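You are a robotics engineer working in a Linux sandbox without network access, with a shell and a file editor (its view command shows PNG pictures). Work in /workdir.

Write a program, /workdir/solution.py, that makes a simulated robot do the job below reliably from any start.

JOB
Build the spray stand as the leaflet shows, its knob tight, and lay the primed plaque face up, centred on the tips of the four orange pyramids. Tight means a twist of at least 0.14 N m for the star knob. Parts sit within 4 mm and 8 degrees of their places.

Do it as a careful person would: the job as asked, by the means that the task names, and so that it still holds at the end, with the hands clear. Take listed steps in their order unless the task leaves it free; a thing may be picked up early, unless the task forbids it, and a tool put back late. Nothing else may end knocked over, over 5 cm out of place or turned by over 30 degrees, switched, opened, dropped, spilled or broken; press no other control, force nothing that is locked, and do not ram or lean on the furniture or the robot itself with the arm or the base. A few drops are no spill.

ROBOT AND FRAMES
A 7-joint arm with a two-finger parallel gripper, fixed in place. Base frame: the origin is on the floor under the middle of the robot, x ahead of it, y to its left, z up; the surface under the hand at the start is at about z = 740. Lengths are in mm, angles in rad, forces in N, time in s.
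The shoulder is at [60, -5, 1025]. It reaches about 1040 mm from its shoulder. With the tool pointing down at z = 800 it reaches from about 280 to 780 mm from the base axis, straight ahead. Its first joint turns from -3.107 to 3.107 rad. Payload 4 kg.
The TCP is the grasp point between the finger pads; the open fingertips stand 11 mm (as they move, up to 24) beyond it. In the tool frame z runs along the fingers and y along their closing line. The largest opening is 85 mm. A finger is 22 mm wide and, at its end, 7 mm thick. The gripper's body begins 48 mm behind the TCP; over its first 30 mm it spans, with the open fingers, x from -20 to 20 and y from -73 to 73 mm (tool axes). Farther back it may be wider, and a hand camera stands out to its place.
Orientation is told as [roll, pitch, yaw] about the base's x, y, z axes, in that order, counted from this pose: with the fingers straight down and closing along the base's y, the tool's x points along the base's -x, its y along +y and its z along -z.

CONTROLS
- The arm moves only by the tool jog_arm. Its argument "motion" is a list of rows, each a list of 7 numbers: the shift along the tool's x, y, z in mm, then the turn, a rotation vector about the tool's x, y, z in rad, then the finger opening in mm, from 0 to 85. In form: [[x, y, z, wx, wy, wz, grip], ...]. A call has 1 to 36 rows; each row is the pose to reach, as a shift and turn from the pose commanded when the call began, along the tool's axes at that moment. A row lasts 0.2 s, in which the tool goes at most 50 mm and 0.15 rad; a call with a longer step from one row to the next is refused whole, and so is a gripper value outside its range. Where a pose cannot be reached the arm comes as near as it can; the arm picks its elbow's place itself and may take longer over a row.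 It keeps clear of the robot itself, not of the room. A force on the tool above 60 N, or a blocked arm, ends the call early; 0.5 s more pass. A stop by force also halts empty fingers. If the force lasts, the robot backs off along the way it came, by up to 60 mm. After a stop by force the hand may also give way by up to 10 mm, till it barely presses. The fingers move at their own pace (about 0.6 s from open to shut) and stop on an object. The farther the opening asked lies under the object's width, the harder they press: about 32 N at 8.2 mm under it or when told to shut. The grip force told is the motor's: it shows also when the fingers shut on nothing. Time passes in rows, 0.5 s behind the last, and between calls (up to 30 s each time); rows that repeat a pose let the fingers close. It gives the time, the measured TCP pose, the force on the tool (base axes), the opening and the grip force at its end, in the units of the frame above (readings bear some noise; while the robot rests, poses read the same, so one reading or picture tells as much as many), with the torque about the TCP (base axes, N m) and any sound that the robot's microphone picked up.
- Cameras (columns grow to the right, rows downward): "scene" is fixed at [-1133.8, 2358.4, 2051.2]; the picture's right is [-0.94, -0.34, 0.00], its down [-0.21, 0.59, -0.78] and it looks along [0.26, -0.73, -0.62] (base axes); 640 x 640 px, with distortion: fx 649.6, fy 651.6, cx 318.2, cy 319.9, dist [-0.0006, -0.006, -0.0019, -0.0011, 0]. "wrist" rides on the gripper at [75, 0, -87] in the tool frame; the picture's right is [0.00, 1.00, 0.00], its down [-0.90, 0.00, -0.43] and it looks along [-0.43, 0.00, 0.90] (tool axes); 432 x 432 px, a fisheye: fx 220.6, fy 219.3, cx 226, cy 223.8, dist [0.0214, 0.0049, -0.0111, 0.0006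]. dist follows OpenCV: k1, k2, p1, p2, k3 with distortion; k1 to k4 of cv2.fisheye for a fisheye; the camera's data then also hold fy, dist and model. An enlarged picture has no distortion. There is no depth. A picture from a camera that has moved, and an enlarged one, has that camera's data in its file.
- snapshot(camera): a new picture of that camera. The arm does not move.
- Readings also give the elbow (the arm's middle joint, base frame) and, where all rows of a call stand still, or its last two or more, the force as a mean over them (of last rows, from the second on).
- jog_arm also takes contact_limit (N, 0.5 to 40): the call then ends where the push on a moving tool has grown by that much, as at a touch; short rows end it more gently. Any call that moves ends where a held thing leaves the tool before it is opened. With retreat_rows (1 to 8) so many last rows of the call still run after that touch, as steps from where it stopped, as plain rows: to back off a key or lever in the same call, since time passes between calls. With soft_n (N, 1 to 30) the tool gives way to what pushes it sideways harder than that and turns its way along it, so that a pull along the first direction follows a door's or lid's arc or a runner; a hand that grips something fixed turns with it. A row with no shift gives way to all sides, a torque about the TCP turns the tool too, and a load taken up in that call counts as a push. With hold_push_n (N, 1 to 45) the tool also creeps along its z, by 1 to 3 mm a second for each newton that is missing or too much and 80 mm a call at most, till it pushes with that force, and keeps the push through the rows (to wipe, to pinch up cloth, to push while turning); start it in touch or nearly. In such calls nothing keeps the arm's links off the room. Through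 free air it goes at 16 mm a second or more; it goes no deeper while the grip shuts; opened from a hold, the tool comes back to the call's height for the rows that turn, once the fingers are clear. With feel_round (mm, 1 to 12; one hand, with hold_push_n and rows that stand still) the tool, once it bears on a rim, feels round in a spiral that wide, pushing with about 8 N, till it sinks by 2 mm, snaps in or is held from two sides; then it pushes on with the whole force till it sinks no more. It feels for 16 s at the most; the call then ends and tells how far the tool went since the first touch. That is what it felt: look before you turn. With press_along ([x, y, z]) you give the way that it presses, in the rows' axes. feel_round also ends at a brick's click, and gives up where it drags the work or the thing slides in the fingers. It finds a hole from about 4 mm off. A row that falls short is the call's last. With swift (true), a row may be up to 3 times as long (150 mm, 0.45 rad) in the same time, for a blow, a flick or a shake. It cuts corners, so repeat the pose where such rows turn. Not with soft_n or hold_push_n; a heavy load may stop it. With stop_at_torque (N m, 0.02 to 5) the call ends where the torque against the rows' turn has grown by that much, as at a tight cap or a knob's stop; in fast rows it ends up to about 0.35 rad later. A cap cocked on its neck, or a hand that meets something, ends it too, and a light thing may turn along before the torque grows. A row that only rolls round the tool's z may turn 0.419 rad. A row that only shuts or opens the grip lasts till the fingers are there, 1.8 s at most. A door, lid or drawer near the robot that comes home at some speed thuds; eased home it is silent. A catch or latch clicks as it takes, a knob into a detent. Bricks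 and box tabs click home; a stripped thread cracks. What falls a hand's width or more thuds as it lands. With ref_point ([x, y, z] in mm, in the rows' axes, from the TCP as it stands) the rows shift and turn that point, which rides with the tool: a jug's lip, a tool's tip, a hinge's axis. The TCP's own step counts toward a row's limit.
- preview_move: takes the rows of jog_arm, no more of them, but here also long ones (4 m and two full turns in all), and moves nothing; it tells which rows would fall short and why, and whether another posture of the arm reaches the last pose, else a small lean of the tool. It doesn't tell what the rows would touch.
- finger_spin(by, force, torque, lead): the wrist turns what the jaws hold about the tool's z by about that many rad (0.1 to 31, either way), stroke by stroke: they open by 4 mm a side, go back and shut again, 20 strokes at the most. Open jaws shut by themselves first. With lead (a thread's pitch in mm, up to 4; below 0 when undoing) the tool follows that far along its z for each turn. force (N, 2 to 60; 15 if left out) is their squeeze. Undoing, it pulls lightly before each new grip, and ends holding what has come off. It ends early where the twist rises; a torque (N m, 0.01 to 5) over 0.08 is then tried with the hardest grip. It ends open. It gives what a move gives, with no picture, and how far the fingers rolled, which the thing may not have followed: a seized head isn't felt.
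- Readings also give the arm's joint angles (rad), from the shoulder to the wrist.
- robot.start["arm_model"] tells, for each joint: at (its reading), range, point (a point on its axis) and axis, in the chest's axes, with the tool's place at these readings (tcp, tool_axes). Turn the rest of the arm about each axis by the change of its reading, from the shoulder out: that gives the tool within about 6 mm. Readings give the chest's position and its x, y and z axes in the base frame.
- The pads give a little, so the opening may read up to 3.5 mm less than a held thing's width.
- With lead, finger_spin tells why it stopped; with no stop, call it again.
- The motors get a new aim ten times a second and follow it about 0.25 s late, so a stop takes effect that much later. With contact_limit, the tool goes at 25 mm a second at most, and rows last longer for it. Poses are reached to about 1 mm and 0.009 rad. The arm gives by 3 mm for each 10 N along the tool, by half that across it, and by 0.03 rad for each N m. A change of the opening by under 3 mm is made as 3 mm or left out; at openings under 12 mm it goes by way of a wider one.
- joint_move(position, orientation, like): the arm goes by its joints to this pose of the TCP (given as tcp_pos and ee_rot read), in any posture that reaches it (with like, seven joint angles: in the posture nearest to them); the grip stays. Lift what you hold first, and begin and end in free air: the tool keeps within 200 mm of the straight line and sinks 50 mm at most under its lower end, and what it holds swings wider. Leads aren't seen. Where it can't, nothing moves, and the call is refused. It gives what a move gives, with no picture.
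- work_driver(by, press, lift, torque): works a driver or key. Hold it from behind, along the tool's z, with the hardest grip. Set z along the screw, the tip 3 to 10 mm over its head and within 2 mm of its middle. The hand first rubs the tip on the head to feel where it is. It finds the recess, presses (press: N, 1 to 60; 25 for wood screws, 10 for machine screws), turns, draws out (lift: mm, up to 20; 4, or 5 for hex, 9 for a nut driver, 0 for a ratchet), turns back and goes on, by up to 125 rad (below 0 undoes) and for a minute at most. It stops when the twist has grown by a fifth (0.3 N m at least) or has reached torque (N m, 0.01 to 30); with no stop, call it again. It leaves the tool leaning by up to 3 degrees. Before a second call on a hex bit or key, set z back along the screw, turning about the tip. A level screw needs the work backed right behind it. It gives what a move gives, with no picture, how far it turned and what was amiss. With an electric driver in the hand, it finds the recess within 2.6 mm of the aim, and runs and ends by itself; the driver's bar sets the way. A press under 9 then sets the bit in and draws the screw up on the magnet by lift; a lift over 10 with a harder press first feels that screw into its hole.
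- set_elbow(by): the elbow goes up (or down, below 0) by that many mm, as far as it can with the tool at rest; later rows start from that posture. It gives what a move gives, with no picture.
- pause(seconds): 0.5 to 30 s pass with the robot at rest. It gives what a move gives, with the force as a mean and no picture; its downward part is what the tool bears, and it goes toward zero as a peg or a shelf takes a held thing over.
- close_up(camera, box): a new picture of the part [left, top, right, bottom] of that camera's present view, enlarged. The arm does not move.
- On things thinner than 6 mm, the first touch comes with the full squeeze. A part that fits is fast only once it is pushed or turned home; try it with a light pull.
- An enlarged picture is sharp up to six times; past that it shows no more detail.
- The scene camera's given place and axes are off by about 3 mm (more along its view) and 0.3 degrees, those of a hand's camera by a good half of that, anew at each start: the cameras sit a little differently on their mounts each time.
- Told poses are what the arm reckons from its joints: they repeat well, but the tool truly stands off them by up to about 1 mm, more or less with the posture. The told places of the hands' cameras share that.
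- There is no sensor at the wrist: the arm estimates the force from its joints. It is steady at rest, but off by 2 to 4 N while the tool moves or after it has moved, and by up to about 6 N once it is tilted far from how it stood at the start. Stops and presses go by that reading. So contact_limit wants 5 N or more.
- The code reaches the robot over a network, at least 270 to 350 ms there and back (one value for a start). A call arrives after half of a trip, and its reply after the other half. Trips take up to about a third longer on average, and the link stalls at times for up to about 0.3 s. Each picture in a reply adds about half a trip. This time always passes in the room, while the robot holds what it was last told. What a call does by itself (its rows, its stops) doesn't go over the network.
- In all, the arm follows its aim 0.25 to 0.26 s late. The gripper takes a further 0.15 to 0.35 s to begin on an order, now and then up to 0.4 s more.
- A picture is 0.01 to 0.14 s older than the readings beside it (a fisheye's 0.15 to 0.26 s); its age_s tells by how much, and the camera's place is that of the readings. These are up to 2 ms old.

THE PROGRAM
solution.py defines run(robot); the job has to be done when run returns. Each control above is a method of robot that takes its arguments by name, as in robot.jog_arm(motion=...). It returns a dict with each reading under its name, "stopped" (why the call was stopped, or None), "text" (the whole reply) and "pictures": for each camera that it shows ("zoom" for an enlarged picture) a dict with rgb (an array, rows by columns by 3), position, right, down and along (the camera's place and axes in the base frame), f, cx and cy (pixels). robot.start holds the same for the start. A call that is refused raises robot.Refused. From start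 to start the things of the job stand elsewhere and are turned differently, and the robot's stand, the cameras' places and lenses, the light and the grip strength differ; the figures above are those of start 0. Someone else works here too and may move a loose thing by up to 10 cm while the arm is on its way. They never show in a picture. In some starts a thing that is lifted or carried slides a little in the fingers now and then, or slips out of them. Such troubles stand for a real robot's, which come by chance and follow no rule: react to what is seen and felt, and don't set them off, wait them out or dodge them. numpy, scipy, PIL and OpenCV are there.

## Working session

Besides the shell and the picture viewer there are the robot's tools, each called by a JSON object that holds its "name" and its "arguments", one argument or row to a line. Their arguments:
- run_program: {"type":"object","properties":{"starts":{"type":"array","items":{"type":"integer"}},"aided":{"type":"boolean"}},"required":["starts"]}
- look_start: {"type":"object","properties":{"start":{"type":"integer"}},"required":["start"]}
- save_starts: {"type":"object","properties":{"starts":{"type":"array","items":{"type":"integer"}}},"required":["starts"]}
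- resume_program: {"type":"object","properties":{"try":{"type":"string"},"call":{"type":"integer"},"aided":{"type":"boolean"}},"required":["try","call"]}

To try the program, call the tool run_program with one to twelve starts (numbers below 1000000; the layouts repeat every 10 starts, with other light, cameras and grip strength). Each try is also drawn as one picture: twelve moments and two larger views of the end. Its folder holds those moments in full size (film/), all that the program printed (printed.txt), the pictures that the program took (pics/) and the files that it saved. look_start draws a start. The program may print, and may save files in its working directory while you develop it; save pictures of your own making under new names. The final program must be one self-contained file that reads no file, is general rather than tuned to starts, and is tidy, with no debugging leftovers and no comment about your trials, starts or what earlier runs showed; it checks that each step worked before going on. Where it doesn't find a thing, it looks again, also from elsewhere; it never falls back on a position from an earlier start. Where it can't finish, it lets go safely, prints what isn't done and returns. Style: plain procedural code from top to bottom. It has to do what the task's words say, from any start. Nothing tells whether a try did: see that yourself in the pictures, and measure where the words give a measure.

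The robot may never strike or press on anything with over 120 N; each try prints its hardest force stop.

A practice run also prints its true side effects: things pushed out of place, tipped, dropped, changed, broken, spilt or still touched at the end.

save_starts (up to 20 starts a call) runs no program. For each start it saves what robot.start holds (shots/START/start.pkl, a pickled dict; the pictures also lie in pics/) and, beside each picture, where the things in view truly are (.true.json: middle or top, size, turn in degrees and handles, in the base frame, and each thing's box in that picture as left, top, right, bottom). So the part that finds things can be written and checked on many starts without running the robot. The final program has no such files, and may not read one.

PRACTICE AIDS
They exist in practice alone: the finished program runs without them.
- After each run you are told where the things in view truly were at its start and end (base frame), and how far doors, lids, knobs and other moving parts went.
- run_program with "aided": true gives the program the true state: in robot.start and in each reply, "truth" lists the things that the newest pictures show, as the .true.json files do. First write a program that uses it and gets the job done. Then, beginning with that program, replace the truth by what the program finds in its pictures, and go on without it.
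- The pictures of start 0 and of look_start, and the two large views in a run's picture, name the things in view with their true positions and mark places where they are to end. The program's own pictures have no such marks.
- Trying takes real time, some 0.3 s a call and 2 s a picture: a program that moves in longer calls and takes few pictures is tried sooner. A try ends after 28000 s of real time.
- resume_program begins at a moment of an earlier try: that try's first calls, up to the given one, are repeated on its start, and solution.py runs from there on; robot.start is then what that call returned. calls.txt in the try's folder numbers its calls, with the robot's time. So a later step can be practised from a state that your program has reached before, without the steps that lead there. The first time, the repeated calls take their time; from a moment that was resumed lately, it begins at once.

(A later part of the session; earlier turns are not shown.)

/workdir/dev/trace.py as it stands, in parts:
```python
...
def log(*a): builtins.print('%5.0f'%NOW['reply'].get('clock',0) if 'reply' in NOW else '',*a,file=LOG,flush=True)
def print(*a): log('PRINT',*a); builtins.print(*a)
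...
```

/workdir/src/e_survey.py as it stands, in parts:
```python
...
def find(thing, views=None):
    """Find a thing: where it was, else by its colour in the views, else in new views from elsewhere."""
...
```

```bash
cd /workdir/runs && cat > ../dev/grips.py <<'E'
import sys,re
for f in sys.argv[1:]:
    L=open(f+'/log.txt').read().split('\n'); print('==',f)
    plan=None
    for i,l in enumerate(L):
        if ' plan ' in l and 'lean' in l: plan=l
        if 'jog 2 0 {}' in l:
            nxt=[x for x in L[i+1:i+4] if 'PRINT' in x or 'hold change' in x][:1]
            p=re.sub(r' q \[.*','',plan)
            print(p[6:].replace('plan ',''),'|',l[l.find('err'):].replace(' None',''),'|',l[:5].strip(),nxt[0][:75] if nxt else '')
E
python3 ../dev/grips.py 017_start3* | grep -v "white arm\|blue arm\|plaque\|column" | cut -c1-250
```

```text
== 017_start30
pyramid [694.8 71.7 755.1 | yaw 120.6 tilt 0.0] cost 2.25 lean -15 w 30 45 45 | err [ 1.  -0.9  2. ] F [-0.8, -1.2, 1.0] gap 28.8 | 165   168 PRINT Setback: the pyramid slipped out of the fingers.
pyramid [686.3 75.8 755.1 | yaw -10.8 tilt 0.0] cost 1.02 lean 0 w 30 45 45 | err [-0.3 -0.2  0. ] F [0.6, -0.6, 1.2] gap 29.6 | 192   201    hold change (tool axes) [-0.56  0.3  -0.13] [-0.09  0.23 -0.08] ga
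pyramid [556.3 105.5 755.5 | yaw -120.0 tilt 0.0] cost 0.31 lean 0 w 30 45 45 | err [0.4 0.5 0.1] F [1.0, -0.4, 0.0] gap 29.6 | 268   278    hold change (tool axes) [-0.53  0.27 -0.09] [-0.12 -0.64 -0.66] ga
== 017_start32
knob [424.6 -416.6 739.7 | yaw -146.9 tilt 0.0] cost 0.00 lean 0 w 33 48 48 | err [ 0.2 -0.8  0.3] F [-0.8, -1.1, -0.2] gap 35.7 | 261   274    hold change (tool axes) [ 0.11 -0.03 -0.33] [ 0.01 -0.09 -0.47] ga
pyramid [556.8 5.4 755.0 | yaw 120.0 tilt 0.0] cost 1.51 lean 0 w 30 45 45 | err [-0.2 -0.2  0.7] F [0.2, -1.6, 3.3] gap 29.6 | 499   505    hold change (tool axes) [ 0.09 -0.17 -0.11] [ 0.19  0.84 -0.54] ga
pyramid [414.4 -298.5 740.0 | yaw 174.4 tilt 0.0] cost 1.56 lean 0 w 30 45 45 | err [ 0.8 -0.2  0.9] F [0.8, -2.2, 2.6] gap 29.6 | 536   544    hold change (tool axes) [-0.62 -0.26  0.18] [ 0.47 -0.75  0.14] ga
pyramid [761.1 -37.4 755.4 | yaw -41.4 tilt 0.0] cost 1.59 lean 0 w 30 45 45 | err [-0.2  0.4  0.4] F [0.0, -1.5, -0.1] gap 29.6 | 574   581    hold change (tool axes) [-1.63 -0.27 -2.38] [ 0.23 -0.33  1.18] ga
pyramid [773.9 -263.8 752.2 | yaw 117.2 tilt 19.9] cost 3.58 lean 0 w 30 38 45 | err [0.4 0.8 0.6] F [0.5, 0.5, 0.1] gap 29.6 | 614   623    hold change (tool axes) [-0.02 -0.21  0.31] [ 0.09 -0.13 -0.42] ga
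== 017_start33
pyramid [491.2 13.6 754.1 | yaw 117.9 tilt 0.0] cost 0.31 lean 0 w 30 45 45 | err [ 1.2 -0.7  1.3] F [-0.8, -1.5, 1.5] gap 29.6 | 164   173    hold change (tool axes) [-0.19 -0.44 -0.38] [ 0.32 -0.02 -0.74] ga
knob [455.3 -333.1 744.0 | yaw -171.7 tilt 25.0] cost 4.26 lean 0 w 34.5 49.5 49.5 | err [-1.3 -0.3  3.8] F [-1.7, 2.2, 1.7] gap 35.6 | 337   345    hold change (tool axes) [-0.7   0.27 -0.15] [0.17 0.22 0.03] gap 3
pyramid [384.8 432.4 739.3 | yaw -164.7 tilt 0.0] cost 1.51 lean 0 w 30 45 45 | err [1.2 0.9 0. ] F [-0.5, 1.3, 1.7] gap 29.6 | 581   592    hold change (tool axes) [-0.08 -0.36 -0.95] [ 0.55 -0.1  -0.85] ga
pyramid [556.0 105.3 754.3 | yaw -0.1 tilt 0.0] cost 1.64 lean 0 w 30 45 45 | err [0.8 0.3 0.1] F [0.7, -0.1, 2.7] gap 29.6 | 620   625    hold change (tool axes) [-0.03 -0.41 -0.9 ] [ 0.71  0.62 -0.81] ga
pyramid [690.3 84.4 754.7 | yaw -159.5 tilt 0.0] cost 1.94 lean 0 w 30 45 45 | err [0.5 0.4 0.7] F [-1.7, 2.4, 2.8] gap 29.6 | 653   659    hold change (tool axes) [-0.13 -0.6   0.15] [ 0.94  0.25 -0.82] ga
pyramid [656.7 -191.2 755.1 | yaw 16.8 tilt 0.0] cost 2.50 lean 0 w 30 45 45 | err [0.5 0.4 1.8] F [0.2, 3.3, 5.8] gap 30.0 | 686   693    hold change (tool axes) [0.59 0.19 1.03] [ 1.    0.39 -0.29] gap 3
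== 017_start34
pyramid [662.6 -324.2 755.4 | yaw 131.8 tilt 0.0] cost 0.35 lean 0 w 30 45 45 | err [-0.9  1.2  0.6] F [2.2, -1.1, -1.4] gap 29.6 | 164   172    hold change (tool axes) [-0.08 -0.28  0.58] [ 0.45 -0.04 -0.09] ga
knob [465.0 -521.4 751.8 | yaw 3.7 tilt 57.7] cost 2.00 lean 15 w 34.5 49.5 49.5 | err [ 1.2 -0.1 -1.9] F [-0.2, 1.5, -2.8] gap 35.5 | 298   305 PRINT Setback: the knob slipped out of the fingers.
pyramid [390.5 -422.1 740.0 | yaw -44.6 tilt 0.0] cost 0.31 lean 0 w 30 45 45 | err [-0.6 -0.1  0.6] F [2.6, 0.2, -1.2] gap 29.6 | 350   354    hold change (tool axes) [ 0.05 -0.32  0.18] [ 0.14  0.16 -0.22] ga
pyramid [389.6 -361.3 740.4 | yaw -45.0 tilt 0.0] cost 0.31 lean 0 w 30 45 45 | err [-0.3  0.1  0.3] F [-1.6, 1.0, -1.3] gap 29.6 | 384   387    hold change (tool axes) [-0.53  0.44 -0.55] [-0.31 -0.06 -0.82] ga
pyramid [390.3 -362.2 740.7 | yaw -164.7 tilt 0.0] cost 0.31 lean 0 w 30 45 45 | err [ 1.6 -1.9  5.9] F [3.4, -1.9, 7.4] gap 26.6 | 416   418 PRINT Setback: the pyramid slipped out of the fingers.
pyramid [378.7 -364.3 740.3 | yaw 76.8 tilt 0.0] cost 0.31 lean 0 w 30 45 45 | err [ 0.1 -0.   0.7] F [0.4, 1.4, -1.4] gap 29.6 | 444   447    hold change (tool axes) [-0.32  0.47  0.27] [-0.46 -0.12 -1.12] ga
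pyramid [390.0 -362.0 740.4 | yaw 75.4 tilt 0.0] cost 0.31 lean 0 w 30 45 45 | err [-0.1 -0.5  0.9] F [1.6, -1.0, 1.2] gap 29.6 | 476   479    hold change (tool axes) [-0.73 -0.11  0.38] [ 0.   -1.86  1.35] ga
pyramid [389.7 -361.5 740.0 | yaw 74.6 tilt 0.0] cost 0.31 lean 0 w 30 45 45 | err [-0.4  0.1 -0.1] F [0.1, 0.7, -0.5] gap 29.6 | 509   512    hold change (tool axes) [-0.73  0.47 -1.48] [ 0.04 -0.5  -0.9 ] ga
pyramid [389.7 -363.9 740.4 | yaw 75.4 tilt 0.0] cost 0.31 lean 0 w 30 45 45 | err [-0.7 -0.4  0.5] F [1.6, -0.7, -1.6] gap 29.6 | 541   544    hold change (tool axes) [-0.28 -0.22  0.58] [ 0.23 -0.1   0.47] ga
pyramid [389.5 -362.2 740.2 | yaw 75.0 tilt 0.0] cost 0.31 lean 0 w 30 45 45 | err [-0.4 -0.4  1.5] F [-1.0, 0.1, 0.8] gap 29.6 | 578   581    hold change (tool axes) [-0.47  0.45  0.54] [-0.43 -1.99 -1.19] ga
pyramid [394.6 -347.9 740.4 | yaw 74.2 tilt 0.0] cost 0.31 lean 0 w 30 45 45 | err [-0.2  0.9 -0.1] F [-0.2, 0.7, 1.1] gap 29.6 | 613   616    hold change (tool axes) [-0.39  0.35  0.31] [-0.34  0.33 -1.03] ga
pyramid [389.7 -362.0 740.1 | yaw -44.7 tilt 0.0] cost 0.31 lean 0 w 30 45 45 | err [-0.3  1.  -0.4] F [0.9, -1.1, -1.1] gap 29.6 | 645   648    hold change (tool axes) [ 0.08 -0.39  0.17] [ 0.23  0.75 -0.52] ga
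pyramid [389.4 -361.7 740.7 | yaw 74.6 tilt 0.0] cost 0.31 lean 0 w 30 45 45 | err [-0.4  0.2  0.3] F [-0.8, -0.7, 2.1] gap 29.6 | 679   682    hold change (tool axes) [-0.75  0.37  0.55] [-0.51 -1.24 -1.68] ga
pyramid [389.7 -361.4 740.7 | yaw 75.6 tilt 0.0] cost 0.31 lean 0 w 30 45 45 | err [-1.   0.9 -0.3] F [0.7, -0.9, -1.1] gap 29.6 | 712   715    hold change (tool axes) [ 0.21 -0.27  0.73] [ 0.24  0.6  -0.48] ga
== 017_start35
pyramid [759.2 -22.1 755.4 | yaw 29.3 tilt 0.0] cost 0.73 lean 0 w 30 45 45 | err [-0.1  1.   0.8] F [-0.2, -1.7, 1.9] gap 29.7 | 254   264    hold change (tool axes) [-0.1   0.48  0.22] [-0.3  -1.24 -0.52] ga
pyramid [502.2 30.9 755.5 | yaw 136.2 tilt 0.0] cost 0.31 lean 0 w 30 45 45 | err [1.2 1.6 3.9] F [1.6, -1.2, 5.6] gap 28.7 | 292   293 PRINT Setback: the pyramid slipped out of the fingers.
pyramid [498.7 15.1 754.9 | yaw 137.0 tilt 0.0] cost 0.31 lean 0 w 30 45 45 | err [0.1 0.2 0.7] F [2.3, -2.4, 0.5] gap 29.7 | 317   326    hold change (tool axes) [-0.29 -0.23 -0.29] [ 0.07  0.36 -0.16] ga
knob [524.9 -431.1 746.4 | yaw 53.7 tilt 33.5] cost 3.71 lean 30 w 34.5 49.5 49.5 | err [0.1 0.6 0.2] F [-0.6, -1.0, 1.0] gap 34.3 | 434   438    hold change (tool axes) [0.05 0.06 0.3 ] [0.06 0.06 1.32] gap 34.3
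knob [466.7 -479.7 740.4 | yaw 149.7 tilt 0.0] cost 0.00 lean 0 w 33 48 48 | err [0.3 0.7 0.4] F [0.0, -1.3, -0.6] gap 35.7 | 465   475    hold change (tool axes) [-0.08 -0.04  0.23] [ 0.04  0.17 -0.07] ga
pyramid [390.0 420.8 740.2 | yaw -44.8 tilt 0.0] cost 1.51 lean 0 w 30 45 45 | err [1.3 1.5 1.7] F [0.3, -3.0, 3.1] gap 29.7 | 709   712 PRINT Setback: the pyramid slipped out of the fingers.
pyramid [394.4 414.1 740.7 | yaw -164.2 tilt 0.0] cost 1.51 lean 0 w 30 45 45 | err [0.4 0.4 0.3] F [-0.6, -0.4, 1.5] gap 29.7 | 734   745    hold change (tool axes) [-0.59 -0.12 -0.41] [-0.26 -1.25  0.56] ga
pyramid [557.4 154.6 755.8 | yaw -120.2 tilt 0.0] cost 2.13 lean 0 w 30 45 45 | err [-0.  -0.2  0.1] F [1.6, -1.6, 1.8] gap 30.4 | 771   776    hold change (tool axes) [-0.46  0.03  0.84] [-0.12 -0.37  0.5 ] ga
pyramid [365.4 -438.2 740.8 | yaw 29.8 tilt 0.0] cost 2.13 lean 0 w 30 45 45 | err [-0.  -0.2  0.6] F [-1.3, -2.8, 0.5] gap 30.4 | 811   824    hold change (tool axes) [-0.25  0.02  0.61] [-0.01 -0.18  0.5 ] ga
pyramid [748.4 -161.9 755.7 | yaw 21.1 tilt 0.0] cost 2.50 lean 0 w 30 45 45 | err [ 2.2 -0.3  7.4] F [-1.7, -4.5, 8.0] gap 25.9 | 852   852 PRINT Setback: the fingers missed the pyramid.
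pyramid [754.1 -161.7 755.2 | yaw 142.1 tilt 0.0] cost 2.50 lean 0 w 30 45 45 | err [1.4 0.1 0.4] F [0.5, -1.0, 0.4] gap 30.8 | 882   890    hold change (tool axes) [0.24 0.44 0.17] [-2.94  0.59  0.94] gap 3
pyramid [683.9 55.9 830.5 | yaw -90.3 tilt 0.0] cost 1.01 lean 0 w 30 45 45 | err [ 0.8 -0.   1. ] F [1.0, -2.4, 0.2] gap 29.7 | 917   926    hold change (tool axes) [ 0.13 -0.31  0.22] [ 0.13  0.82 -0.62] ga
pyramid [571.5 56.0 830.5 | yaw 30.3 tilt 0.0] cost 1.51 lean 0 w 30 45 45 | err [0.9 0.7 0.9] F [-0.2, -3.3, 2.2] gap 29.7 | 954   962    hold change (tool axes) [-0.25 -0.19  0.44] [-0.01 -0.62  0.73] ga
pyramid [685.2 -56.5 830.4 | yaw 29.7 tilt 0.0] cost 1.51 lean 0 w 30 45 45 | err [1.3 0.8 0.8] F [1.1, -2.7, 1.8] gap 29.7 | 989   998    hold change (tool axes) [-0.07 -0.33  0.35] [ 0.3  -0.79 -0.04] ga
pyramid [389.6 300.4 740.3 | yaw 74.4 tilt 0.0] cost 0.31 lean 0 w 30 45 45 | err [1.5 1.2 1.6] F [-0.4, -1.3, 1.2] gap 29.7 | 1029  1032    hold change (tool axes) [-0.35 -0.25 -0.62] [ 0.23 -0.26 -0.04] ga
pyramid [390.0 420.3 740.4 | yaw -165.2 tilt 0.0] cost 1.51 lean 0 w 30 45 45 | err [1.8 1.1 2.7] F [-0.5, -2.8, 3.7] gap 29.7 | 1063  1073    hold change (tool axes) [ 0.27 -0.34  0.42] [ 0.37  0.41 -0.65] ga
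pyramid [389.7 301.1 740.2 | yaw -45.5 tilt 0.0] cost 1.78 lean 0 w 30 45 45 | err [1.4 1.1 2.1] F [-2.6, -0.9, -0.4] gap 29.7 | 1101  1109    hold change (tool axes) [-0.08 -0.19 -0.48] [ 0.1  -0.04 -0.47] ga
pyramid [386.0 -419.2 740.2 | yaw 74.8 tilt 0.0] cost 1.51 lean 0 w 30 45 45 | err [-0.   0.7  0.1] F [1.2, -4.4, 1.3] gap 29.7 | 1138  1149    hold change (tool axes) [-0.46 -0.36 -1.61] [0.17 0.36 0.11] gap 2
pyramid [683.3 56.2 830.4 | yaw -90.2 tilt 0.0] cost 1.79 lean 0 w 30 45 45 | err [0.6 0.4 0.9] F [0.4, -2.3, 1.2] gap 29.7 | 1176  1181 PRINT Setback: the pyramid slipped out of the fingers.
== 017_start36
pyramid [685.2 74.3 755.0 | yaw -75.1 tilt 0.0] cost 0.31 lean 0 w 30 45 45 | err [ 2.1 -0.8  1.4] F [0.9, 0.6, 1.5] gap 29.6 | 169   178    hold change (tool axes) [-0.32 -0.21 -0.19] [ 0.24 -0.71  0.18] ga
pyramid [557.1 105.4 755.6 | yaw -0.1 tilt 0.0] cost 0.31 lean 0 w 30 45 45 | err [ 2.5 -0.3  2.2] F [-0.9, 1.8, 2.6] gap 29.6 | 248   259    hold change (tool axes) [-0.16  0.34  0.98] [ 0.14 -0.26 -0.4 ] ga
== 017_start37
pyramid [522.0 -46.0 754.8 | yaw 3.1 tilt 0.0] cost 0.31 lean 0 w 30 45 45 | err [-1.1  0.8 -0.8] F [0.4, 1.2, 4.6] gap 29.5 | 250   260    hold change (tool axes) [-0.42  0.35  0.53] [-0.29  0.12 -0.21] ga
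pyramid [600.4 -264.3 755.7 | yaw -28.2 tilt 0.0] cost 2.14 lean 0 w 30 45 45 | err [-2.1 -0.  -0.5] F [-0.5, 1.1, 3.1] gap 30.0 | 286   290 PRINT Setback: the pyramid slipped out of the fingers.
knob [450.2 -373.6 740.1 | yaw -169.5 tilt 0.0] cost 1.20 lean 0 w 33 48 48 | err [ 0.2 -0.3  2.2] F [0.1, 0.5, 2.7] gap 35.5 | 427   435    hold change (tool axes) [-0.35 -0.02  0.35] [ 0.02  0.34 -0.01] ga
pyramid [748.2 -273.5 756.1 | yaw 73.2 tilt 0.0] cost 2.51 lean -15 w 30 45 45 | err [-0.8 -0.7  1.1] F [0.6, 3.6, 2.8] gap 28.8 | 1151  1160    hold change (tool axes) [-0.79  0.4  -0.33] [-1.05  3.19  2.52] ga
pyramid [558.5 5.4 755.0 | yaw 0.1 tilt 0.0] cost 0.31 lean 0 w 30 45 45 | err [-0.6 -1.1  1.3] F [1.0, -1.4, 2.9] gap 29.5 | 1188  1196    hold change (tool axes) [-0.04 -0.36  0.35] [ 0.49  0.14 -0.1 ] ga
pyramid [391.7 -232.2 739.6 | yaw -164.6 tilt 0.0] cost 0.31 lean 0 w 30 45 45 | err [-0.6 -1.   1.4] F [-1.2, -1.6, 3.9] gap 29.5 | 1224  1230    hold change (tool axes) [-0.39 -0.32  0.75] [0.46 0.   0.26] gap 2
pyramid [372.0 -251.8 739.8 | yaw 120.2 tilt 0.0] cost 0.31 lean 0 w 30 45 45 | err [-0.4 -0.9  2. ] F [-1.0, -0.2, 3.8] gap 29.5 | 1302  1305    hold change (tool axes) [ 0.24 -0.27  0.97] [ 0.11  0.83 -0.4 ] ga
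pyramid [371.2 -251.7 739.9 | yaw -119.5 tilt 0.0] cost 0.31 lean 0 w 30 45 45 | err [-1.  -0.9  0.7] F [-0.5, 0.5, 0.9] gap 29.5 | 1332  1335    hold change (tool axes) [-0.16 -0.28  0.16] [ 0.29  0.02 -0.72] ga
pyramid [371.2 -252.0 740.4 | yaw 120.5 tilt 0.0] cost 0.31 lean 0 w 30 45 45 | err [-1.  -1.3  1.1] F [0.0, -0.3, 1.9] gap 29.5 | 1362  1365    hold change (tool axes) [-0.36 -0.39  0.05] [ 0.42 -0.02  0.29] ga
pyramid [371.9 -251.7 740.3 | yaw 120.3 tilt 0.0] cost 0.31 lean 0 w 30 45 45 | err [ 0.5 -1.6  6. ] F [-0.5, 0.0, 12.9] gap 25.9 | 1391  1391 PRINT Setback: the fingers missed the pyramid.
== 017_start38
pyramid [436.6 -688.3 754.8 | yaw -16.2 tilt 0.0] cost 0.31 lean 0 w 30 45 45 | err [0.9 1.  0.5] F [1.9, -4.5, 4.0] gap 29.6 | 163   171    hold change (tool axes) [-0.72  0.57 -0.18] [-0.77 -1.65 -0.87] ga
knob [16.8 -723.8 755.3 | yaw -158.8 tilt 0.0] cost 1.07 lean 15 w 33 48 48 | err [0.1 0.8 2. ] F [-0.2, -2.6, 1.1] gap 35.5 | 295   303    hold change (tool axes) [ 0.55 -0.12  0.62] [-0.18  0.12  0.11] ga
knob [-36.7 -599.4 739.9 | yaw -15.1 tilt 0.0] cost 0.33 lean 0 w 33 48 48 | err [0.1 0.7 2. ] F [0.3, -1.3, 1.1] gap 35.5 | 334   343    hold change (tool axes) [ 0.32 -0.06 -0.06] [ 0.12 -0.17 -0.43] ga
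pyramid [48.1 -542.2 740.1 | yaw -134.9 tilt 0.0] cost 1.31 lean 0 w 30 45 38 | err [0.5 0.7 0.8] F [-0.5, -2.7, 3.7] gap 29.6 | 580   588    hold change (tool axes) [-0.02  0.38 -0.19] [-0.69 -1.04  0.36] ga
pyramid [513.0 -497.7 754.8 | yaw 146.4 tilt 0.0] cost 2.60 lean 0 w 30 45 45 | err [ 0.2 -0.6  1.1] F [-0.1, -2.1, 3.5] gap 29.6 | 619   624    hold change (tool axes) [-0.43 -0.27 -0.11] [ 0.28 -0.32 -0.29] ga
pyramid [163.8 -600.7 754.6 | yaw 88.8 tilt 0.0] cost 1.54 lean 0 w 30 45 45 | err [0.3 0.2 1.1] F [1.7, -4.5, 4.7] gap 29.6 | 654   659    hold change (tool axes) [-0.17  0.5  -0.37] [-0.83  0.48  0.18] ga
pyramid [432.7 -425.5 754.7 | yaw -165.1 tilt 0.0] cost 1.66 lean 0 w 30 45 45 | err [ 0.8 -0.3  0.6] F [0.5, 0.2, 3.7] gap 29.6 | 686   692    hold change (tool axes) [-0.54 -0.24 -0.48] [ 0.08 -1.13  0.14] ga
== 017_start39
pyramid [459.1 -667.8 754.5 | yaw -15.6 tilt 0.0] cost 0.31 lean 0 w 30 45 45 | err [ 2.6 -0.4  2.9] F [-1.8, 0.0, 4.1] gap 28.8 | 159   168    hold change (tool axes) [-0.87  0.61  1.  ] [-1.62 -2.83  0.49] ga
pyramid [568.2 -464.5 753.5 | yaw 23.5 tilt 0.0] cost 0.31 lean 0 w 30 45 45 | err [-0.3  1.6  1.9] F [-2.2, 1.1, 0.3] gap 29.6 | 201   211    hold change (tool axes) [-1.03 -0.46 -2.85] [ 0.39 -0.1  -0.26] ga
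knob [148.4 -715.0 754.3 | yaw 113.0 tilt 0.0] cost 2.57 lean 15 w 36 51 51 | err [0.  0.7 0.8] F [-1.6, 0.3, -0.3] gap 35.2 | 322   328    hold change (tool axes) [-0.84  0.01 -0.38] [-0.15 -0.02 -0.41] ga
knob [-37.9 -600.1 739.6 | yaw 45.5 tilt 0.0] cost 0.02 lean 0 w 33 48 48 | err [0.4 0.6 0.1] F [-1.3, 1.1, -0.7] gap 35.6 | 356   365    hold change (tool axes) [-0.74  0.05 -0.34] [-0.15  0.15  0.36] ga
pyramid [47.4 -542.7 739.5 | yaw 105.9 tilt 0.0] cost 1.31 lean 0 w 30 45 38 | err [ 0.2 -1.8  0.5] F [-1.8, 0.6, -1.3] gap 29.6 | 598   606    hold change (tool axes) [ 0.59  0.2  -0.96] [-0.06  0.94  1.67] ga
pyramid [503.2 -355.5 754.2 | yaw 74.8 tilt 0.0] cost 3.25 lean 15 w 30 45 38 | err [-1.3  0.7  0.5] F [-2.4, 1.2, 1.7] gap 29.6 | 636   641    hold change (tool axes) [-0.75 -0.31 -0.5 ] [ 0.55  1.88 -1.04] ga
pyramid [600.2 -20.3 739.5 | yaw 150.3 tilt 0.0] cost 1.51 lean 0 w 30 45 45 | err [-2.3  0.7  0.9] F [-2.8, 2.2, 2.2] gap 29.6 | 671   682    hold change (tool axes) [-0.4  -0.35  0.06] [ 0.23 -0.14  0.44] ga
pyramid [346.6 -364.9 746.1 | yaw -42.1 tilt 18.9] cost 2.19 lean 0 w 30 45 45 | err [-1.  -0.8  0.6] F [-0.4, 0.1, -0.5] gap 30.4 | 714   724    hold change (tool axes) [-0.   -0.17  0.17] [0.06 0.86 0.08] gap 3
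```

View /workdir/runs/017_start35/film.png

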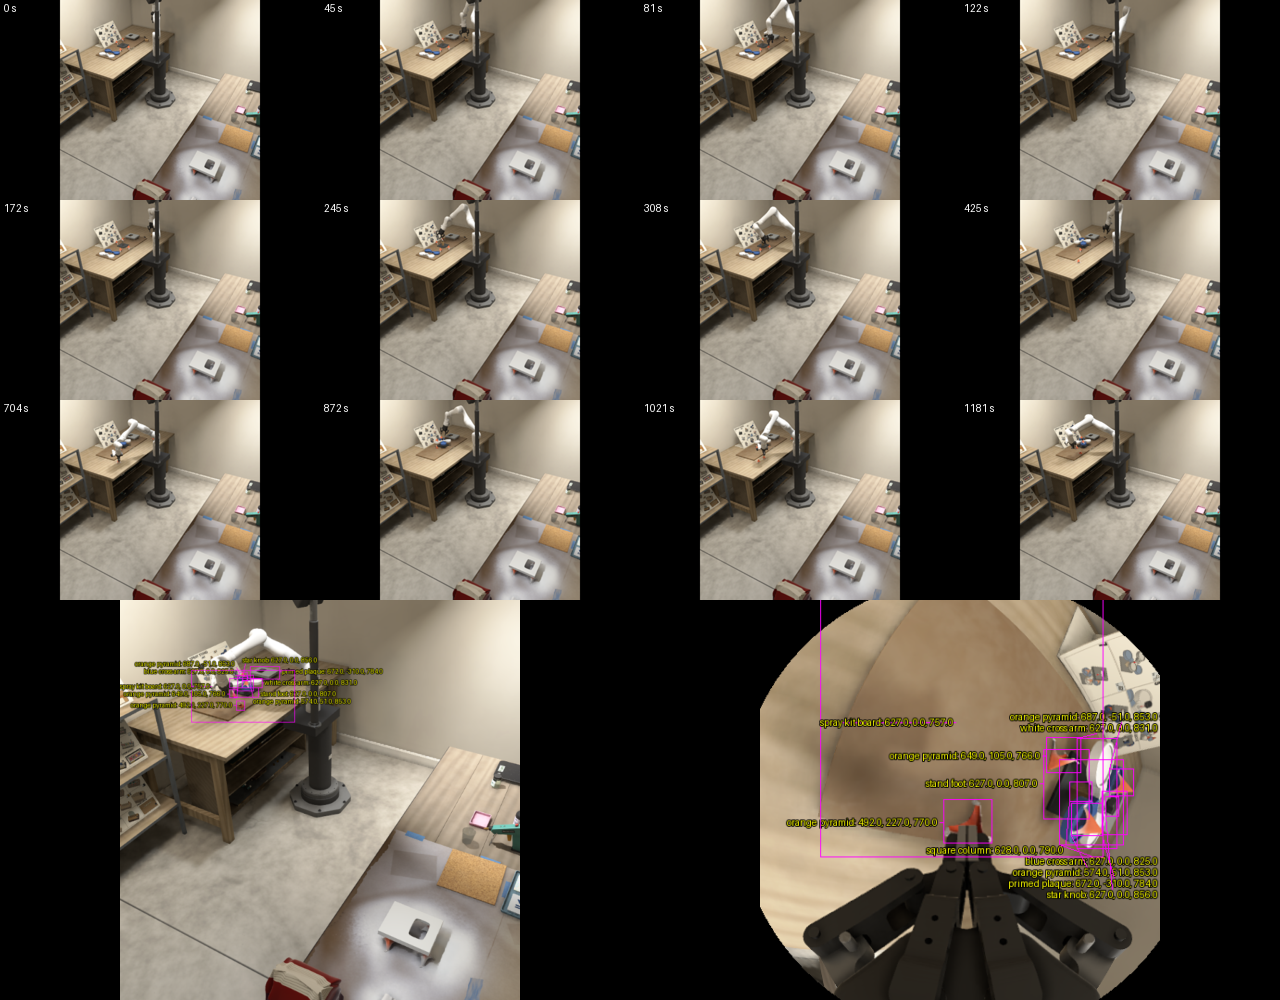

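```bash
cd /workdir/runs && awk '$1>=285 && $1<=345' 017_start34/log.txt | grep -v "  jog.*None$" | cut -c1-200; echo; awk '$1>=420 && $1<=600' 017_start37/log.txt | grep -v "  jog.*None$" | cut -c1-220 | head -40
```

```text
  292 v028_near_knob share 0.73 [466.1 -521.3 751.8 | yaw 124.0 tilt 57.7] d [1.19 0.05 0.  ] rot [-0.    0.    0.32] n 1
  305 PRINT Setback: the knob slipped out of the fingers.
  314 v029_locate_knob share 0.29 [391.7 -478.2 750.9 | yaw 89.2 tilt 103.8] d [-14.55  24.45 -16.83] rot [ 69.06 105.49 -93.44] n 2
  327 spot knob [('0.63', '[408.0 -460.0 748.2 | yaw 0.0 tilt 0.0]'), ('0.18', '[700.0 -208.0 748.2 | yaw 0.0 tilt 0.0]'), ('0.12', '[644.0 -272.0 748.2 | yaw 0.0 tilt 0.0]')]
  335 v030_locate_knob share 0.78 [400.2 -464.5 760.0 | yaw 118.6 tilt 175.7] d [-7.32 -3.9  -8.35] rot [ 28.68 175.39   5.73] n 2
  335 plan knob [400.2 -464.5 760.0 | yaw 118.6 tilt 175.7] cost inf 0.0s
  335 plan knob [400.2 -464.5 760.0 | yaw 118.6 tilt 175.7] cost inf 0.0s
  335 plan knob [400.2 -464.5 760.0 | yaw 118.6 tilt 175.7] cost inf 0.0s
  335 plan pyramid [390.5 -422.1 740.0 | yaw -44.6 tilt 0.0] cost 0.31 lean 0 w 30 45 45 q [ 1.11  0.45  1.35 -0.85] [ 1.28  0.42  1.28 -0.96] goal [389.6 -361.7 740.2 | yaw -164.9 tilt 0.0] 0.0s
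  343 v031_near_pyramid share 0.84 [390.8 -422.1 740.0 | yaw -164.5 tilt 0.0] d [ 0.27  0.02 -0.  ] rot [-0.   -0.    0.16] n 1

  420 v039_near_knob share 0.75 [449.9 -373.9 740.1 | yaw 9.9 tilt 0.0] d [-0.26 -0.31  0.  ] rot [-0.   -0.   -0.59] n 1
  435 v040_hold_knob share 0.83 [629.5 -149.9 877.4 | yaw -89.8 tilt 0.7] d [ 0.02  0.34 -0.35] rot [-0.34 -0.02  0.01] n 1
  435    hold change (tool axes) [-0.35 -0.02  0.35] [ 0.02  0.34 -0.01] gap 35.5
  435 v041_near_stand share 0.82 [628.7 -150.1 755.5 | yaw -89.7 tilt 0.0] d [-0.12 -0.03 -0.  ] rot [-0.   -0.    0.14] n 1
  440   jog 1 None {'contact_limit': 6} err [ 0.3 -1.1  4.1] F [1.3, 0.4, -0.8] gap 35.5 stopped in row 1: the force on the tool changed by as much as was aske
  440 call 252 spin {'by': 25, 'force': 15, 'torque': 0.25, 'lead': 1.25} [632.3, -150.1, 899.2] 0.0 the grip shut on nothing ['fingers rolled: 1.92']
  461 call 253 spin {'by': 25, 'force': 15, 'torque': 0.25, 'lead': 1.25} [632.3, -150.1, 899.2] 0.0 the jaws are shut, and hold nothing ['fingers rolled: 0.0']
  463 call 254 spin {'by': 25, 'force': 15, 'torque': 0.25, 'lead': 1.25} [632.3, -150.1, 899.2] 0.0 the jaws are shut, and hold nothing ['fingers rolled: 0.0']
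  466 call 255 spin {'by': 25, 'force': 15, 'torque': 0.25, 'lead': 1.25} [632.3, -150.1, 899.2] 0.0 the jaws are shut, and hold nothing ['fingers rolled: 0.0']
  468 call 256 spin {'by': 25, 'force': 15, 'torque': 0.25, 'lead': 1.25} [632.3, -150.1, 899.2] 0.0 the jaws are shut, and hold nothing ['fingers rolled: 0.0']
  470 call 257 spin {'by': 25, 'force': 15, 'torque': 0.25, 'lead': 1.25} [632.3, -150.1, 899.2] 0.0 the jaws are shut, and hold nothing ['fingers rolled: 0.0']
  479 v042_locate_knob share 0.33 [622.2 -147.4 854.6 | yaw 66.3 tilt 135.7] d [ -5.96  -4.32 -10.23] rot [  43.4  -152.86   63.36] n 2
  492 spot knob [('0.20', '[700.0 -160.0 748.5 | yaw 0.0 tilt 0.0]'), ('0.06', '[292.0 -260.0 748.5 | yaw 0.0 tilt 0.0]'), ('0.06', '[764.0 -208.0 748.5 | yaw 0.0 tilt 0.0]')]
  500 v043_locate_knob share 0.47 [677.4 -172.7 766.7 | yaw -93.7 tilt 100.9] d [-23.05  -2.76   6.18] rot [-71.21 -83.77 -66.29] n 2
  517 spot knob [('0.52', '[732.0 -120.0 748.5 | yaw 0.0 tilt 0.0]'), ('0.24', '[668.0 -224.0 748.5 | yaw 0.0 tilt 0.0]'), ('0.11', '[724.0 -52.0 748.5 | yaw 0.0 tilt 0.0]')]
  525 v044_locate_knob share 0.37 [716.1 -117.6 799.0 | yaw -173.0 tilt 92.3] d [-22.71   9.83  39.92] rot [  80.21  -97.79 -121.21] n 2
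  537 v045_locate_knob share 0.36 [650.6 -198.4 773.9 | yaw 119.3 tilt 6.9] d [-18.55  25.44  25.32] rot [ -6.4   -5.32 119.17] n 2
  553 spot knob [('0.54', '[732.0 -112.0 748.5 | yaw 0.0 tilt 0.0]'), ('0.22', '[668.0 -224.0 748.5 | yaw 0.0 tilt 0.0]'), ('0.17', '[724.0 -168.0 748.5 | yaw 0.0 tilt 0.0]')]
  561 v046_locate_knob share 0.47 [723.4 -89.4 793.1 | yaw -6.4 tilt 72.5] d [-18.08  20.83  37.48] rot [ 17.   -70.54  -5.54] n 2
  574 v047_locate_knob share 0.46 [633.0 -199.2 769.3 | yaw 173.8 tilt 74.9] d [-25.56  22.59  13.33] rot [104.9  -19.11 138.9 ] n 2
  582 v048_locate_knob share 0.35 [704.1 -174.5 739.0 | yaw 17.5 tilt 79.7] d [-25.64 -14.6  -17.87] rot [ 57.69 -55.4   14.54] n 2
  599 spot knob [('0.18', '[700.0 -160.0 748.5 | yaw 0.0 tilt 0.0]'), ('0.08', '[292.0 256.0 748.5 | yaw 0.0 tilt 0.0]'), ('0.07', '[760.0 -220.0 748.5 | yaw 0.0 tilt 0.0]')]
```

```bash
cd /workdir/runs && awk '$1>=765 && $1<=925' 017_start35/log.txt | grep -v "  jog.*None$" | cut -c1-190 | head -50
```

```text
  765 v052_near_pyramid share 0.86 [557.6 155.2 755.8 | yaw -120.2 tilt 0.0] d [ 0.25  0.6  -0.  ] rot [-0.   -0.   -0.02] n 1
  776 v053_hold_pyramid share 0.74 [683.1 56.4 859.2 | yaw -90.7 tilt 0.3] d [-0.46 -0.31 -0.78] rot [-0.12  0.17 -0.6 ] n 1
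  776    hold change (tool axes) [-0.46  0.03  0.84] [-0.12 -0.37  0.5 ] gap 30.4
  776 v054_near_stand share 0.88 [627.2 0.2 755.8 | yaw -89.8 tilt 0.0] d [-0.23  0.2   0.  ] rot [-0.   -0.    0.28] n 1
  779   jog 2 None {'contact_limit': 6} err [ 0.2 -1.9  4.4] F [0.1, -1.6, 3.0] gap 14.7 stopped in row 2: the force on the tool changed by as much as was aske
  780   jog 1 None {'contact_limit': 6} err [ 0.2 -1.5  5. ] F [0.7, -2.3, 2.9] gap 14.3 stopped in row 1: the force on the tool changed by as much as was aske
  780 PRINT Setback: the pyramid met something on its way down.
  783 PRINT Setback: the pyramid slipped out of the fingers.
  792 v055_locate_pyramid share 0.65 [672.3 109.0 774.3 | yaw 3.7 tilt 109.7] d [  0.71 -28.99  -8.41] rot [-87.4  -78.45  56.46] n 2
  792 plan pyramid [365.4 -438.2 740.8 | yaw 29.8 tilt 0.0] cost 2.13 lean 0 w 30 45 45 q [ 1.05  0.12  1.37 -1.26] [ 0.92  0.35  1.35 -0.36] goal [683.4 56.5 830.0 | yaw -90.0 tilt 0.0] 0.1
  792 plan pyramid [748.4 -161.9 755.7 | yaw 21.1 tilt 0.0] cost 3.33 lean 0 w 30 45 45 q [ 1.14 -0.33  0.76  2.48] [ 0.92  0.35  1.35 -0.36] goal [683.4 56.5 830.0 | yaw -90.0 tilt 0.0] 0.0
  792 plan pyramid [672.3 109.0 774.3 | yaw 3.7 tilt 109.7] cost inf 0.0s
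  792 plan pyramid [365.4 -438.2 740.8 | yaw 29.8 tilt 0.0] cost 2.13 lean 0 w 30 45 45 q [ 1.05  0.12  1.37 -1.26] [ 0.92  0.35  1.35 -0.36] goal [683.4 56.5 830.0 | yaw -90.0 tilt 0.0] 0.0
  804 v056_near_pyramid share 0.85 [365.8 -438.2 740.8 | yaw 149.8 tilt 0.0] d [ 0.41  0.03 -0.  ] rot [-0.   -0.    0.03] n 1
  824 v057_hold_pyramid share 0.76 [683.3 56.1 859.9 | yaw -90.7 tilt 0.0] d [-0.25 -0.22 -0.57] rot [-0.01 -0.   -0.53] n 1
  824    hold change (tool axes) [-0.25  0.02  0.61] [-0.01 -0.18  0.5 ] gap 30.4
  824 v058_near_stand share 0.88 [627.3 -0.2 755.8 | yaw -89.7 tilt 0.0] d [-0.08 -0.23  0.  ] rot [ 0.   -0.    0.38] n 1
  837 v059_locate_pyramid share 0.83 [683.9 55.9 830.5 | yaw -90.3 tilt 0.0] d [ 0.91 -0.76  0.51] rot [-0.   -0.   -0.28] n 2
  837 plan pyramid [748.4 -161.9 755.7 | yaw 21.1 tilt 0.0] cost 2.50 lean 0 w 30 45 45 q [ 1.14 -0.33  0.76 -0.66] [ 1.9  -0.4   0.46 -0.72] goal [571.3 56.2 830.0 | yaw 30.0 tilt 0.0] 0.0s
  837 plan pyramid [672.3 109.0 774.3 | yaw 3.7 tilt 109.7] cost inf 0.0s
  837 plan pyramid [748.4 -161.9 755.7 | yaw 21.1 tilt 0.0] cost 2.50 lean 0 w 30 45 45 q [ 1.14 -0.33  0.76 -0.66] [ 1.9  -0.4   0.46 -0.72] goal [571.3 56.2 830.0 | yaw 30.0 tilt 0.0] 0.0s
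  846 v060_near_pyramid share 0.86 [747.7 -162.3 755.7 | yaw 21.2 tilt 0.0] d [-0.65 -0.35 -0.  ] rot [-0.   -0.    0.05] n 1
  852 PRINT Setback: the fingers missed the pyramid.
  855   jog 2 35.9 {} err [ 2.   0.2 10. ] F [1.0, -4.9, 1.6] gap 35.7 it fell short
  857   jog 2 None {'contact_limit': 10} err [ -2.4  -0.5 -10. ] F [-1.2, -2.8, 1.1] gap 35.7 it fell short
  866 v061_locate_pyramid share 0.82 [754.1 -161.7 755.2 | yaw 142.1 tilt 0.0] d [ 5.7   0.24 -0.48] rot [  0.    -0.   120.98] n 2
  866 plan pyramid [754.1 -161.7 755.2 | yaw 142.1 tilt 0.0] cost 2.50 lean 0 w 30 45 45 q [ 1.11 -0.33  0.78 -0.65] [ 1.9  -0.4   0.46 -0.72] goal [571.3 56.2 830.0 | yaw 30.0 tilt 0.0] 0.0
  866 plan pyramid [672.3 109.0 774.3 | yaw 3.7 tilt 109.7] cost inf 0.0s
  866 plan pyramid [754.1 -161.7 755.2 | yaw 142.1 tilt 0.0] cost 2.50 lean 0 w 30 45 45 q [ 1.11 -0.33  0.78 -0.65] [ 1.9  -0.4   0.46 -0.72] goal [571.3 56.2 830.0 | yaw 30.0 tilt 0.0] 0.0
  876 v062_near_pyramid share 0.86 [753.7 -161.6 755.2 | yaw 22.1 tilt 0.0] d [-0.39  0.1  -0.  ] rot [-0.   -0.   -0.01] n 1
  890 v063_hold_pyramid share 0.76 [571.8 55.5 860.2 | yaw 28.7 tilt 2.8] d [-0.19 -0.38 -0.32] rot [-1.66  2.44 -1.07] n 1
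  890    hold change (tool axes) [0.24 0.44 0.17] [-2.94  0.59  0.94] gap 30.4
  890 v064_near_stand share 0.89 [626.5 -0.2 755.8 | yaw -90.2 tilt 0.0] d [-0.86 -0.18 -0.  ] rot [-0.   -0.   -0.19] n 1
  904 v065_locate_pyramid share 0.87 [571.5 56.0 830.5 | yaw 30.3 tilt 0.0] d [ 0.9  -0.27  0.51] rot [-0.   -0.    0.33] n 2
  904 plan pyramid [672.3 109.0 774.3 | yaw 3.7 tilt 109.7] cost inf 0.0s
  904 plan pyramid [672.3 109.0 774.3 | yaw 3.7 tilt 109.7] cost inf 0.0s
  904 plan pyramid [672.3 109.0 774.3 | yaw 3.7 tilt 109.7] cost inf 0.0s
  904 plan pyramid [672.3 109.0 774.3 | yaw 3.7 tilt 109.7] cost inf 0.0s
  904 plan pyramid [683.9 55.9 830.5 | yaw -90.3 tilt 0.0] cost 1.01 lean 0 w 30 45 45 q [ 0.82  0.53  1.49 -0.47] [ 1.32  0.56  1.15 -0.75] goal [389.2 420.9 740.9 | yaw -45.2 tilt 0.0] 0.0
  910 v066_near_pyramid share 0.83 [683.3 55.8 830.5 | yaw -90.5 tilt 0.0] d [-0.58 -0.1   0.  ] rot [-0.   -0.   -0.16] n 1
```

```bash
cd /workdir/runs && for s in 016_start1 017_start32 017_start33 017_start35 017_start37 017_start38 017_start39; do echo "== $s"; grep -m1 -B7 -A3 " spin " $s/log.txt | grep -v "hold change" | cut -c1-170; done; grep -n "finger_spin" 017_start37/calls.txt | head -2; sed -n 248,254p 017_start37/calls.txt | cut -c1-250
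```

```text
== 016_start1
  334 v030_hold_knob share 0.82 [626.8 -50.8 876.1 | yaw -88.8 tilt 0.3] d [-0.26  0.32 -0.52] rot [-0.26 -0.05  1.13] n 1
  334 v031_near_stand share 0.80 [626.4 -49.9 755.7 | yaw -89.9 tilt 0.0] d [-0.62  0.55  0.  ] rot [-0.    0.   -0.19] n 1
  337   jog 1 None {'contact_limit': 6} err [ 0.1 -0.5 -0.3] F [1.2, -0.9, -1.3] gap 34.3 None
  338   jog 1 None {'contact_limit': 6} err [-0.4 -0.9 -0.6] F [0.5, 0.8, -0.7] gap 34.3 None
  339   jog 1 None {'contact_limit': 6} err [ 0.1 -1.2 -0.2] F [2.8, -0.4, -0.2] gap 34.3 stopped in row 1: the force on the tool changed by as much as was aske
  340   jog 1 None {'contact_limit': 6} err [ 0.5 -0.4  0.4] F [2.5, -1.9, -0.2] gap 34.3 None
  340 call 194 spin {'by': 25, 'force': 15, 'torque': 0.25, 'lead': 1.25} [626.5, -49.5, 881.9] 51.5 None ['fingers rolled: 14.661']
  404 call 195 spin {'by': 25, 'force': 15, 'torque': 0.25, 'lead': 1.25} [626.8, -49.6, 880.3] 51.5 None ['fingers rolled: 12.566']
  464 call 196 spin {'by': 25, 'force': 15, 'torque': 0.25, 'lead': 1.25} [627.1, -49.9, 879.3] 52.1 the twist at the wrist rose to the torque asked for ['fingers rolled:
  537 v032_locate_knob share 0.88 [627.0 -50.4 847.2 | yaw 92.2 tilt 0.0] d [ 0.54 -0.47 -0.54] rot [  -0.     -0.   -178.14] n 2
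== 017_start32
  261   jog 2 0 {} err [ 0.2 -0.8  0.3] F [-0.8, -1.1, -0.2] gap 35.7 None
  274 v024_hold_knob share 0.79 [627.5 -148.9 875.7 | yaw 70.7 tilt 0.1] d [0.01 0.11 0.33] rot [-0.08  0.04  0.47] n 1
  274 v025_near_stand share 0.79 [627.4 -149.6 755.1 | yaw -89.9 tilt 0.0] d [-0.19 -0.23  0.  ] rot [-0.    0.    0.09] n 1
  277   jog 1 None {'contact_limit': 6} err [-0.   0.1 -0.9] F [-0.2, -1.7, -0.8] gap 35.7 None
  278   jog 1 None {'contact_limit': 6} err [ 0.2 -0.4 -0.8] F [-0.5, -1.5, -0.1] gap 35.7 None
  279   jog 1 None {'contact_limit': 6} err [-0.  -0.5 -0.6] F [2.0, -2.5, -0.4] gap 35.7 None
  279 call 156 spin {'by': 25, 'force': 15, 'torque': 0.25, 'lead': 1.25} [626.9, -149.6, 879.8] 54.1 None ['fingers rolled: 17.279']
  346 call 157 spin {'by': 25, 'force': 15, 'torque': 0.25, 'lead': 1.25} [626.9, -149.3, 876.9] 53.7 None ['fingers rolled: 12.566']
  407 call 158 spin {'by': 25, 'force': 15, 'torque': 0.25, 'lead': 1.25} [626.9, -149.7, 875.5] 53.7 the twist at the wrist rose to the torque asked for ['fingers rolled
  468 v026_locate_knob share 0.87 [627.4 -149.5 847.1 | yaw -168.9 tilt 0.0] d [0.03 0.07 0.05] rot [ -0.    -0.   121.04] n 2
== 017_start33
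  345 v032_hold_knob share 0.81 [626.9 -49.0 877.5 | yaw -90.5 tilt 0.5] d [-0.43  0.61  0.15] rot [-0.17 -0.22 -0.03] n 1
  345 v033_near_stand share 0.80 [626.7 -48.5 755.0 | yaw -90.0 tilt 0.3] d [0.39 0.54 0.  ] rot [ 0.   -0.    0.02] n 1
  347   jog 1 None {'contact_limit': 6} err [1.1 0.  0.9] F [-2.0, 1.7, 1.6] gap 35.6 None
  348   jog 1 None {'contact_limit': 6} err [ 0.6 -0.4  0.3] F [1.2, 2.3, 1.7] gap 35.6 None
  350   jog 1 None {'contact_limit': 6} err [ 0.2 -0.4  0.7] F [-0.8, 2.2, 2.7] gap 35.6 stopped in row 1: the force on the tool changed by as much as was aske
  351   jog 1 None {'contact_limit': 6} err [-0.3 -0.2  0.4] F [-2.8, -1.1, 2.9] gap 35.6 None
  351 call 208 spin {'by': 25, 'force': 15, 'torque': 0.25, 'lead': 1.25} [627.1, -49.6, 879.7] 53.2 None ['fingers rolled: 14.661']
  414 call 209 spin {'by': 25, 'force': 15, 'torque': 0.25, 'lead': 1.25} [627.5, -49.2, 878.1] 52.4 None ['fingers rolled: 12.566']
  475 call 210 spin {'by': 25, 'force': 15, 'torque': 0.25, 'lead': 1.25} [626.8, -49.4, 877.7] 52.0 the twist at the wrist rose to the torque asked for ['fingers rolled:
  548 v034_locate_knob share 0.86 [626.5 -49.4 847.5 | yaw -28.7 tilt 0.0] d [-0.38 -0.47  0.53] rot [-0.17 -0.27 61.36] n 2
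== 017_start35
  465   jog 2 0 {} err [0.3 0.7 0.4] F [0.0, -1.3, -0.6] gap 35.7 None
  475 v041_hold_knob share 0.80 [627.8 0.5 877.0 | yaw -89.9 tilt 0.2] d [ 0.04  0.08 -0.23] rot [-0.17 -0.04  0.07] n 1
  475 v042_near_stand share 0.84 [627.4 0.6 755.8 | yaw -90.0 tilt 0.0] d [0.04 0.62 0.  ] rot [-0.   -0.    0.07] n 1
  477   jog 1 None {'contact_limit': 6} err [0.9 0.4 0.1] F [-0.6, -1.3, 2.1] gap 35.7 None
  478   jog 1 None {'contact_limit': 6} err [ 0.6  0.3 -0.3] F [1.2, -2.0, -0.9] gap 35.7 None
  479   jog 1 None {'contact_limit': 6} err [ 0.  -0.  -0.3] F [-1.0, -1.8, -1.9] gap 35.7 None
  479 call 270 spin {'by': 25, 'force': 15, 'torque': 0.25, 'lead': 1.25} [627.0, 0.6, 881.3] 53.5 None ['fingers rolled: 14.312']
  542 call 271 spin {'by': 25, 'force': 15, 'torque': 0.25, 'lead': 1.25} [626.3, 0.8, 880.1] 53.5 None ['fingers rolled: 12.566']
  602 call 272 spin {'by': 25, 'force': 15, 'torque': 0.25, 'lead': 1.25} [627.0, 0.6, 878.4] 52.8 the twist at the wrist rose to the torque asked for ['fingers rolled: 1
  676 v043_locate_knob share 0.87 [626.9 -0.0 847.9 | yaw 152.6 tilt 0.0] d [-0.55 -0.61  0.08] rot [   0.      0.   -117.37] n 2
== 017_start37
  427   jog 2 0 {} err [ 0.2 -0.3  2.2] F [0.1, 0.5, 2.7] gap 35.5 None
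  435 v040_hold_knob share 0.83 [629.5 -149.9 877.4 | yaw -89.8 tilt 0.7] d [ 0.02  0.34 -0.35] rot [-0.34 -0.02  0.01] n 1
  435 v041_near_stand share 0.82 [628.7 -150.1 755.5 | yaw -89.7 tilt 0.0] d [-0.12 -0.03 -0.  ] rot [-0.   -0.    0.14] n 1
  438   jog 1 None {'contact_limit': 6} err [ 0.5 -0.3  1. ] F [-0.3, 0.3, -0.1] gap 35.5 None
  439   jog 1 None {'contact_limit': 6} err [ 0.6 -0.6  0.2] F [1.0, 0.5, 0.7] gap 35.5 None
  440   jog 1 None {'contact_limit': 6} err [ 0.3 -1.1  4.1] F [1.3, 0.4, -0.8] gap 35.5 stopped in row 1: the force on the tool changed by as much as was aske
  440 call 252 spin {'by': 25, 'force': 15, 'torque': 0.25, 'lead': 1.25} [632.3, -150.1, 899.2] 0.0 the grip shut on nothing ['fingers rolled: 1.92']
  461 call 253 spin {'by': 25, 'force': 15, 'torque': 0.25, 'lead': 1.25} [632.3, -150.1, 899.2] 0.0 the jaws are shut, and hold nothing ['fingers rolled: 0.0']
  463 call 254 spin {'by': 25, 'force': 15, 'torque': 0.25, 'lead': 1.25} [632.3, -150.1, 899.2] 0.0 the jaws are shut, and hold nothing ['fingers rolled: 0.0']
  466 call 255 spin {'by': 25, 'force': 15, 'torque': 0.25, 'lead': 1.25} [632.3, -150.1, 899.2] 0.0 the jaws are shut, and hold nothing ['fingers rolled: 0.0']
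== 017_start38
  343 v032_hold_knob share 0.82 [373.1 -584.8 877.5 | yaw 85.2 tilt 0.3] d [ 0.03 -0.32  0.06] rot [ 0.16 -0.14  0.43] n 1
  343 v033_near_stand share 0.86 [373.4 -585.1 755.3 | yaw -135.1 tilt 0.0] d [ 0.57 -0.42  0.  ] rot [ 0.    0.   -0.02] n 1
  346   jog 1 None {'contact_limit': 6} err [-0.1  0.3  1. ] F [1.2, -1.3, 0.8] gap 35.5 None
  347   jog 1 None {'contact_limit': 6} err [ 0.7 -0.1  0.7] F [0.5, -2.0, 0.8] gap 35.5 None
  348   jog 1 None {'contact_limit': 6} err [0.1 0.5 0.7] F [1.1, -2.5, 1.7] gap 35.5 stopped in row 1: the force on the tool changed by as much as was aske
  350   jog 1 None {'contact_limit': 6} err [-0.7  0.6 -0. ] F [-0.1, 0.5, 1.7] gap 35.5 None
  350 call 203 spin {'by': 25, 'force': 15, 'torque': 0.25, 'lead': 1.25} [372.4, -585.0, 880.0] 53.6 None ['fingers rolled: 14.835']
  413 call 204 spin {'by': 25, 'force': 15, 'torque': 0.25, 'lead': 1.25} [373.0, -584.4, 879.0] 53.2 None ['fingers rolled: 12.741']
  475 call 205 spin {'by': 25, 'force': 15, 'torque': 0.25, 'lead': 1.25} [372.3, -584.7, 878.5] 53.2 the twist at the wrist rose to the torque asked for ['fingers rolled
  547 v034_locate_knob share 0.87 [372.6 -584.7 847.8 | yaw -155.7 tilt 0.0] d [-0.8   0.42  0.53] rot [  0.    -0.   119.41] n 2
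== 017_start39
  356   jog 2 0 {} err [0.4 0.6 0.1] F [-1.3, 1.1, -0.7] gap 35.6 None
  365 v034_hold_knob share 0.80 [442.5 -512.2 876.8 | yaw 104.4 tilt 0.2] d [-0.24  0.7   0.34] rot [-0.19  0.1  -0.36] n 1
  365 v035_near_stand share 0.79 [443.5 -514.2 754.8 | yaw -135.2 tilt 0.0] d [0.72 0.53 0.  ] rot [-0.    0.   -0.02] n 1
  368   jog 1 None {'contact_limit': 6} err [-0.5  1.8  0.8] F [-0.8, 0.7, -1.2] gap 35.6 None
  369   jog 1 None {'contact_limit': 6} err [-0.1  1.4  0.7] F [-1.2, 1.1, 0.4] gap 35.6 None
  370   jog 1 None {'contact_limit': 6} err [-0.1  1.4  4.8] F [-1.6, 2.1, 1.6] gap 35.6 None
  370 call 210 spin {'by': 25, 'force': 15, 'torque': 0.25, 'lead': 1.25} [443.0, -514.5, 879.4] 53.6 None ['fingers rolled: 15.359']
  435 call 211 spin {'by': 25, 'force': 15, 'torque': 0.25, 'lead': 1.25} [442.9, -514.0, 877.6] 53.6 None ['fingers rolled: 12.566']
  495 call 212 spin {'by': 25, 'force': 15, 'torque': 0.25, 'lead': 1.25} [443.0, -514.3, 876.8] 52.8 the twist at the wrist rose to the torque asked for ['fingers rolled
  566 v036_locate_knob share 0.84 [442.6 -514.4 846.9 | yaw 167.1 tilt 0.0] d [-0.91 -0.2   0.16] rot [ 0.    0.   62.23] n 2
252:252 461.0 s finger_spin
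253:253 463.3 s finger_spin
248 436.1 s close_up
249 437.5 s jog_arm
250 438.7 s jog_arm
251 440.1 s jog_arm
252 461.0 s finger_spin
253 463.3 s finger_spin
254 465.7 s finger_spin
```

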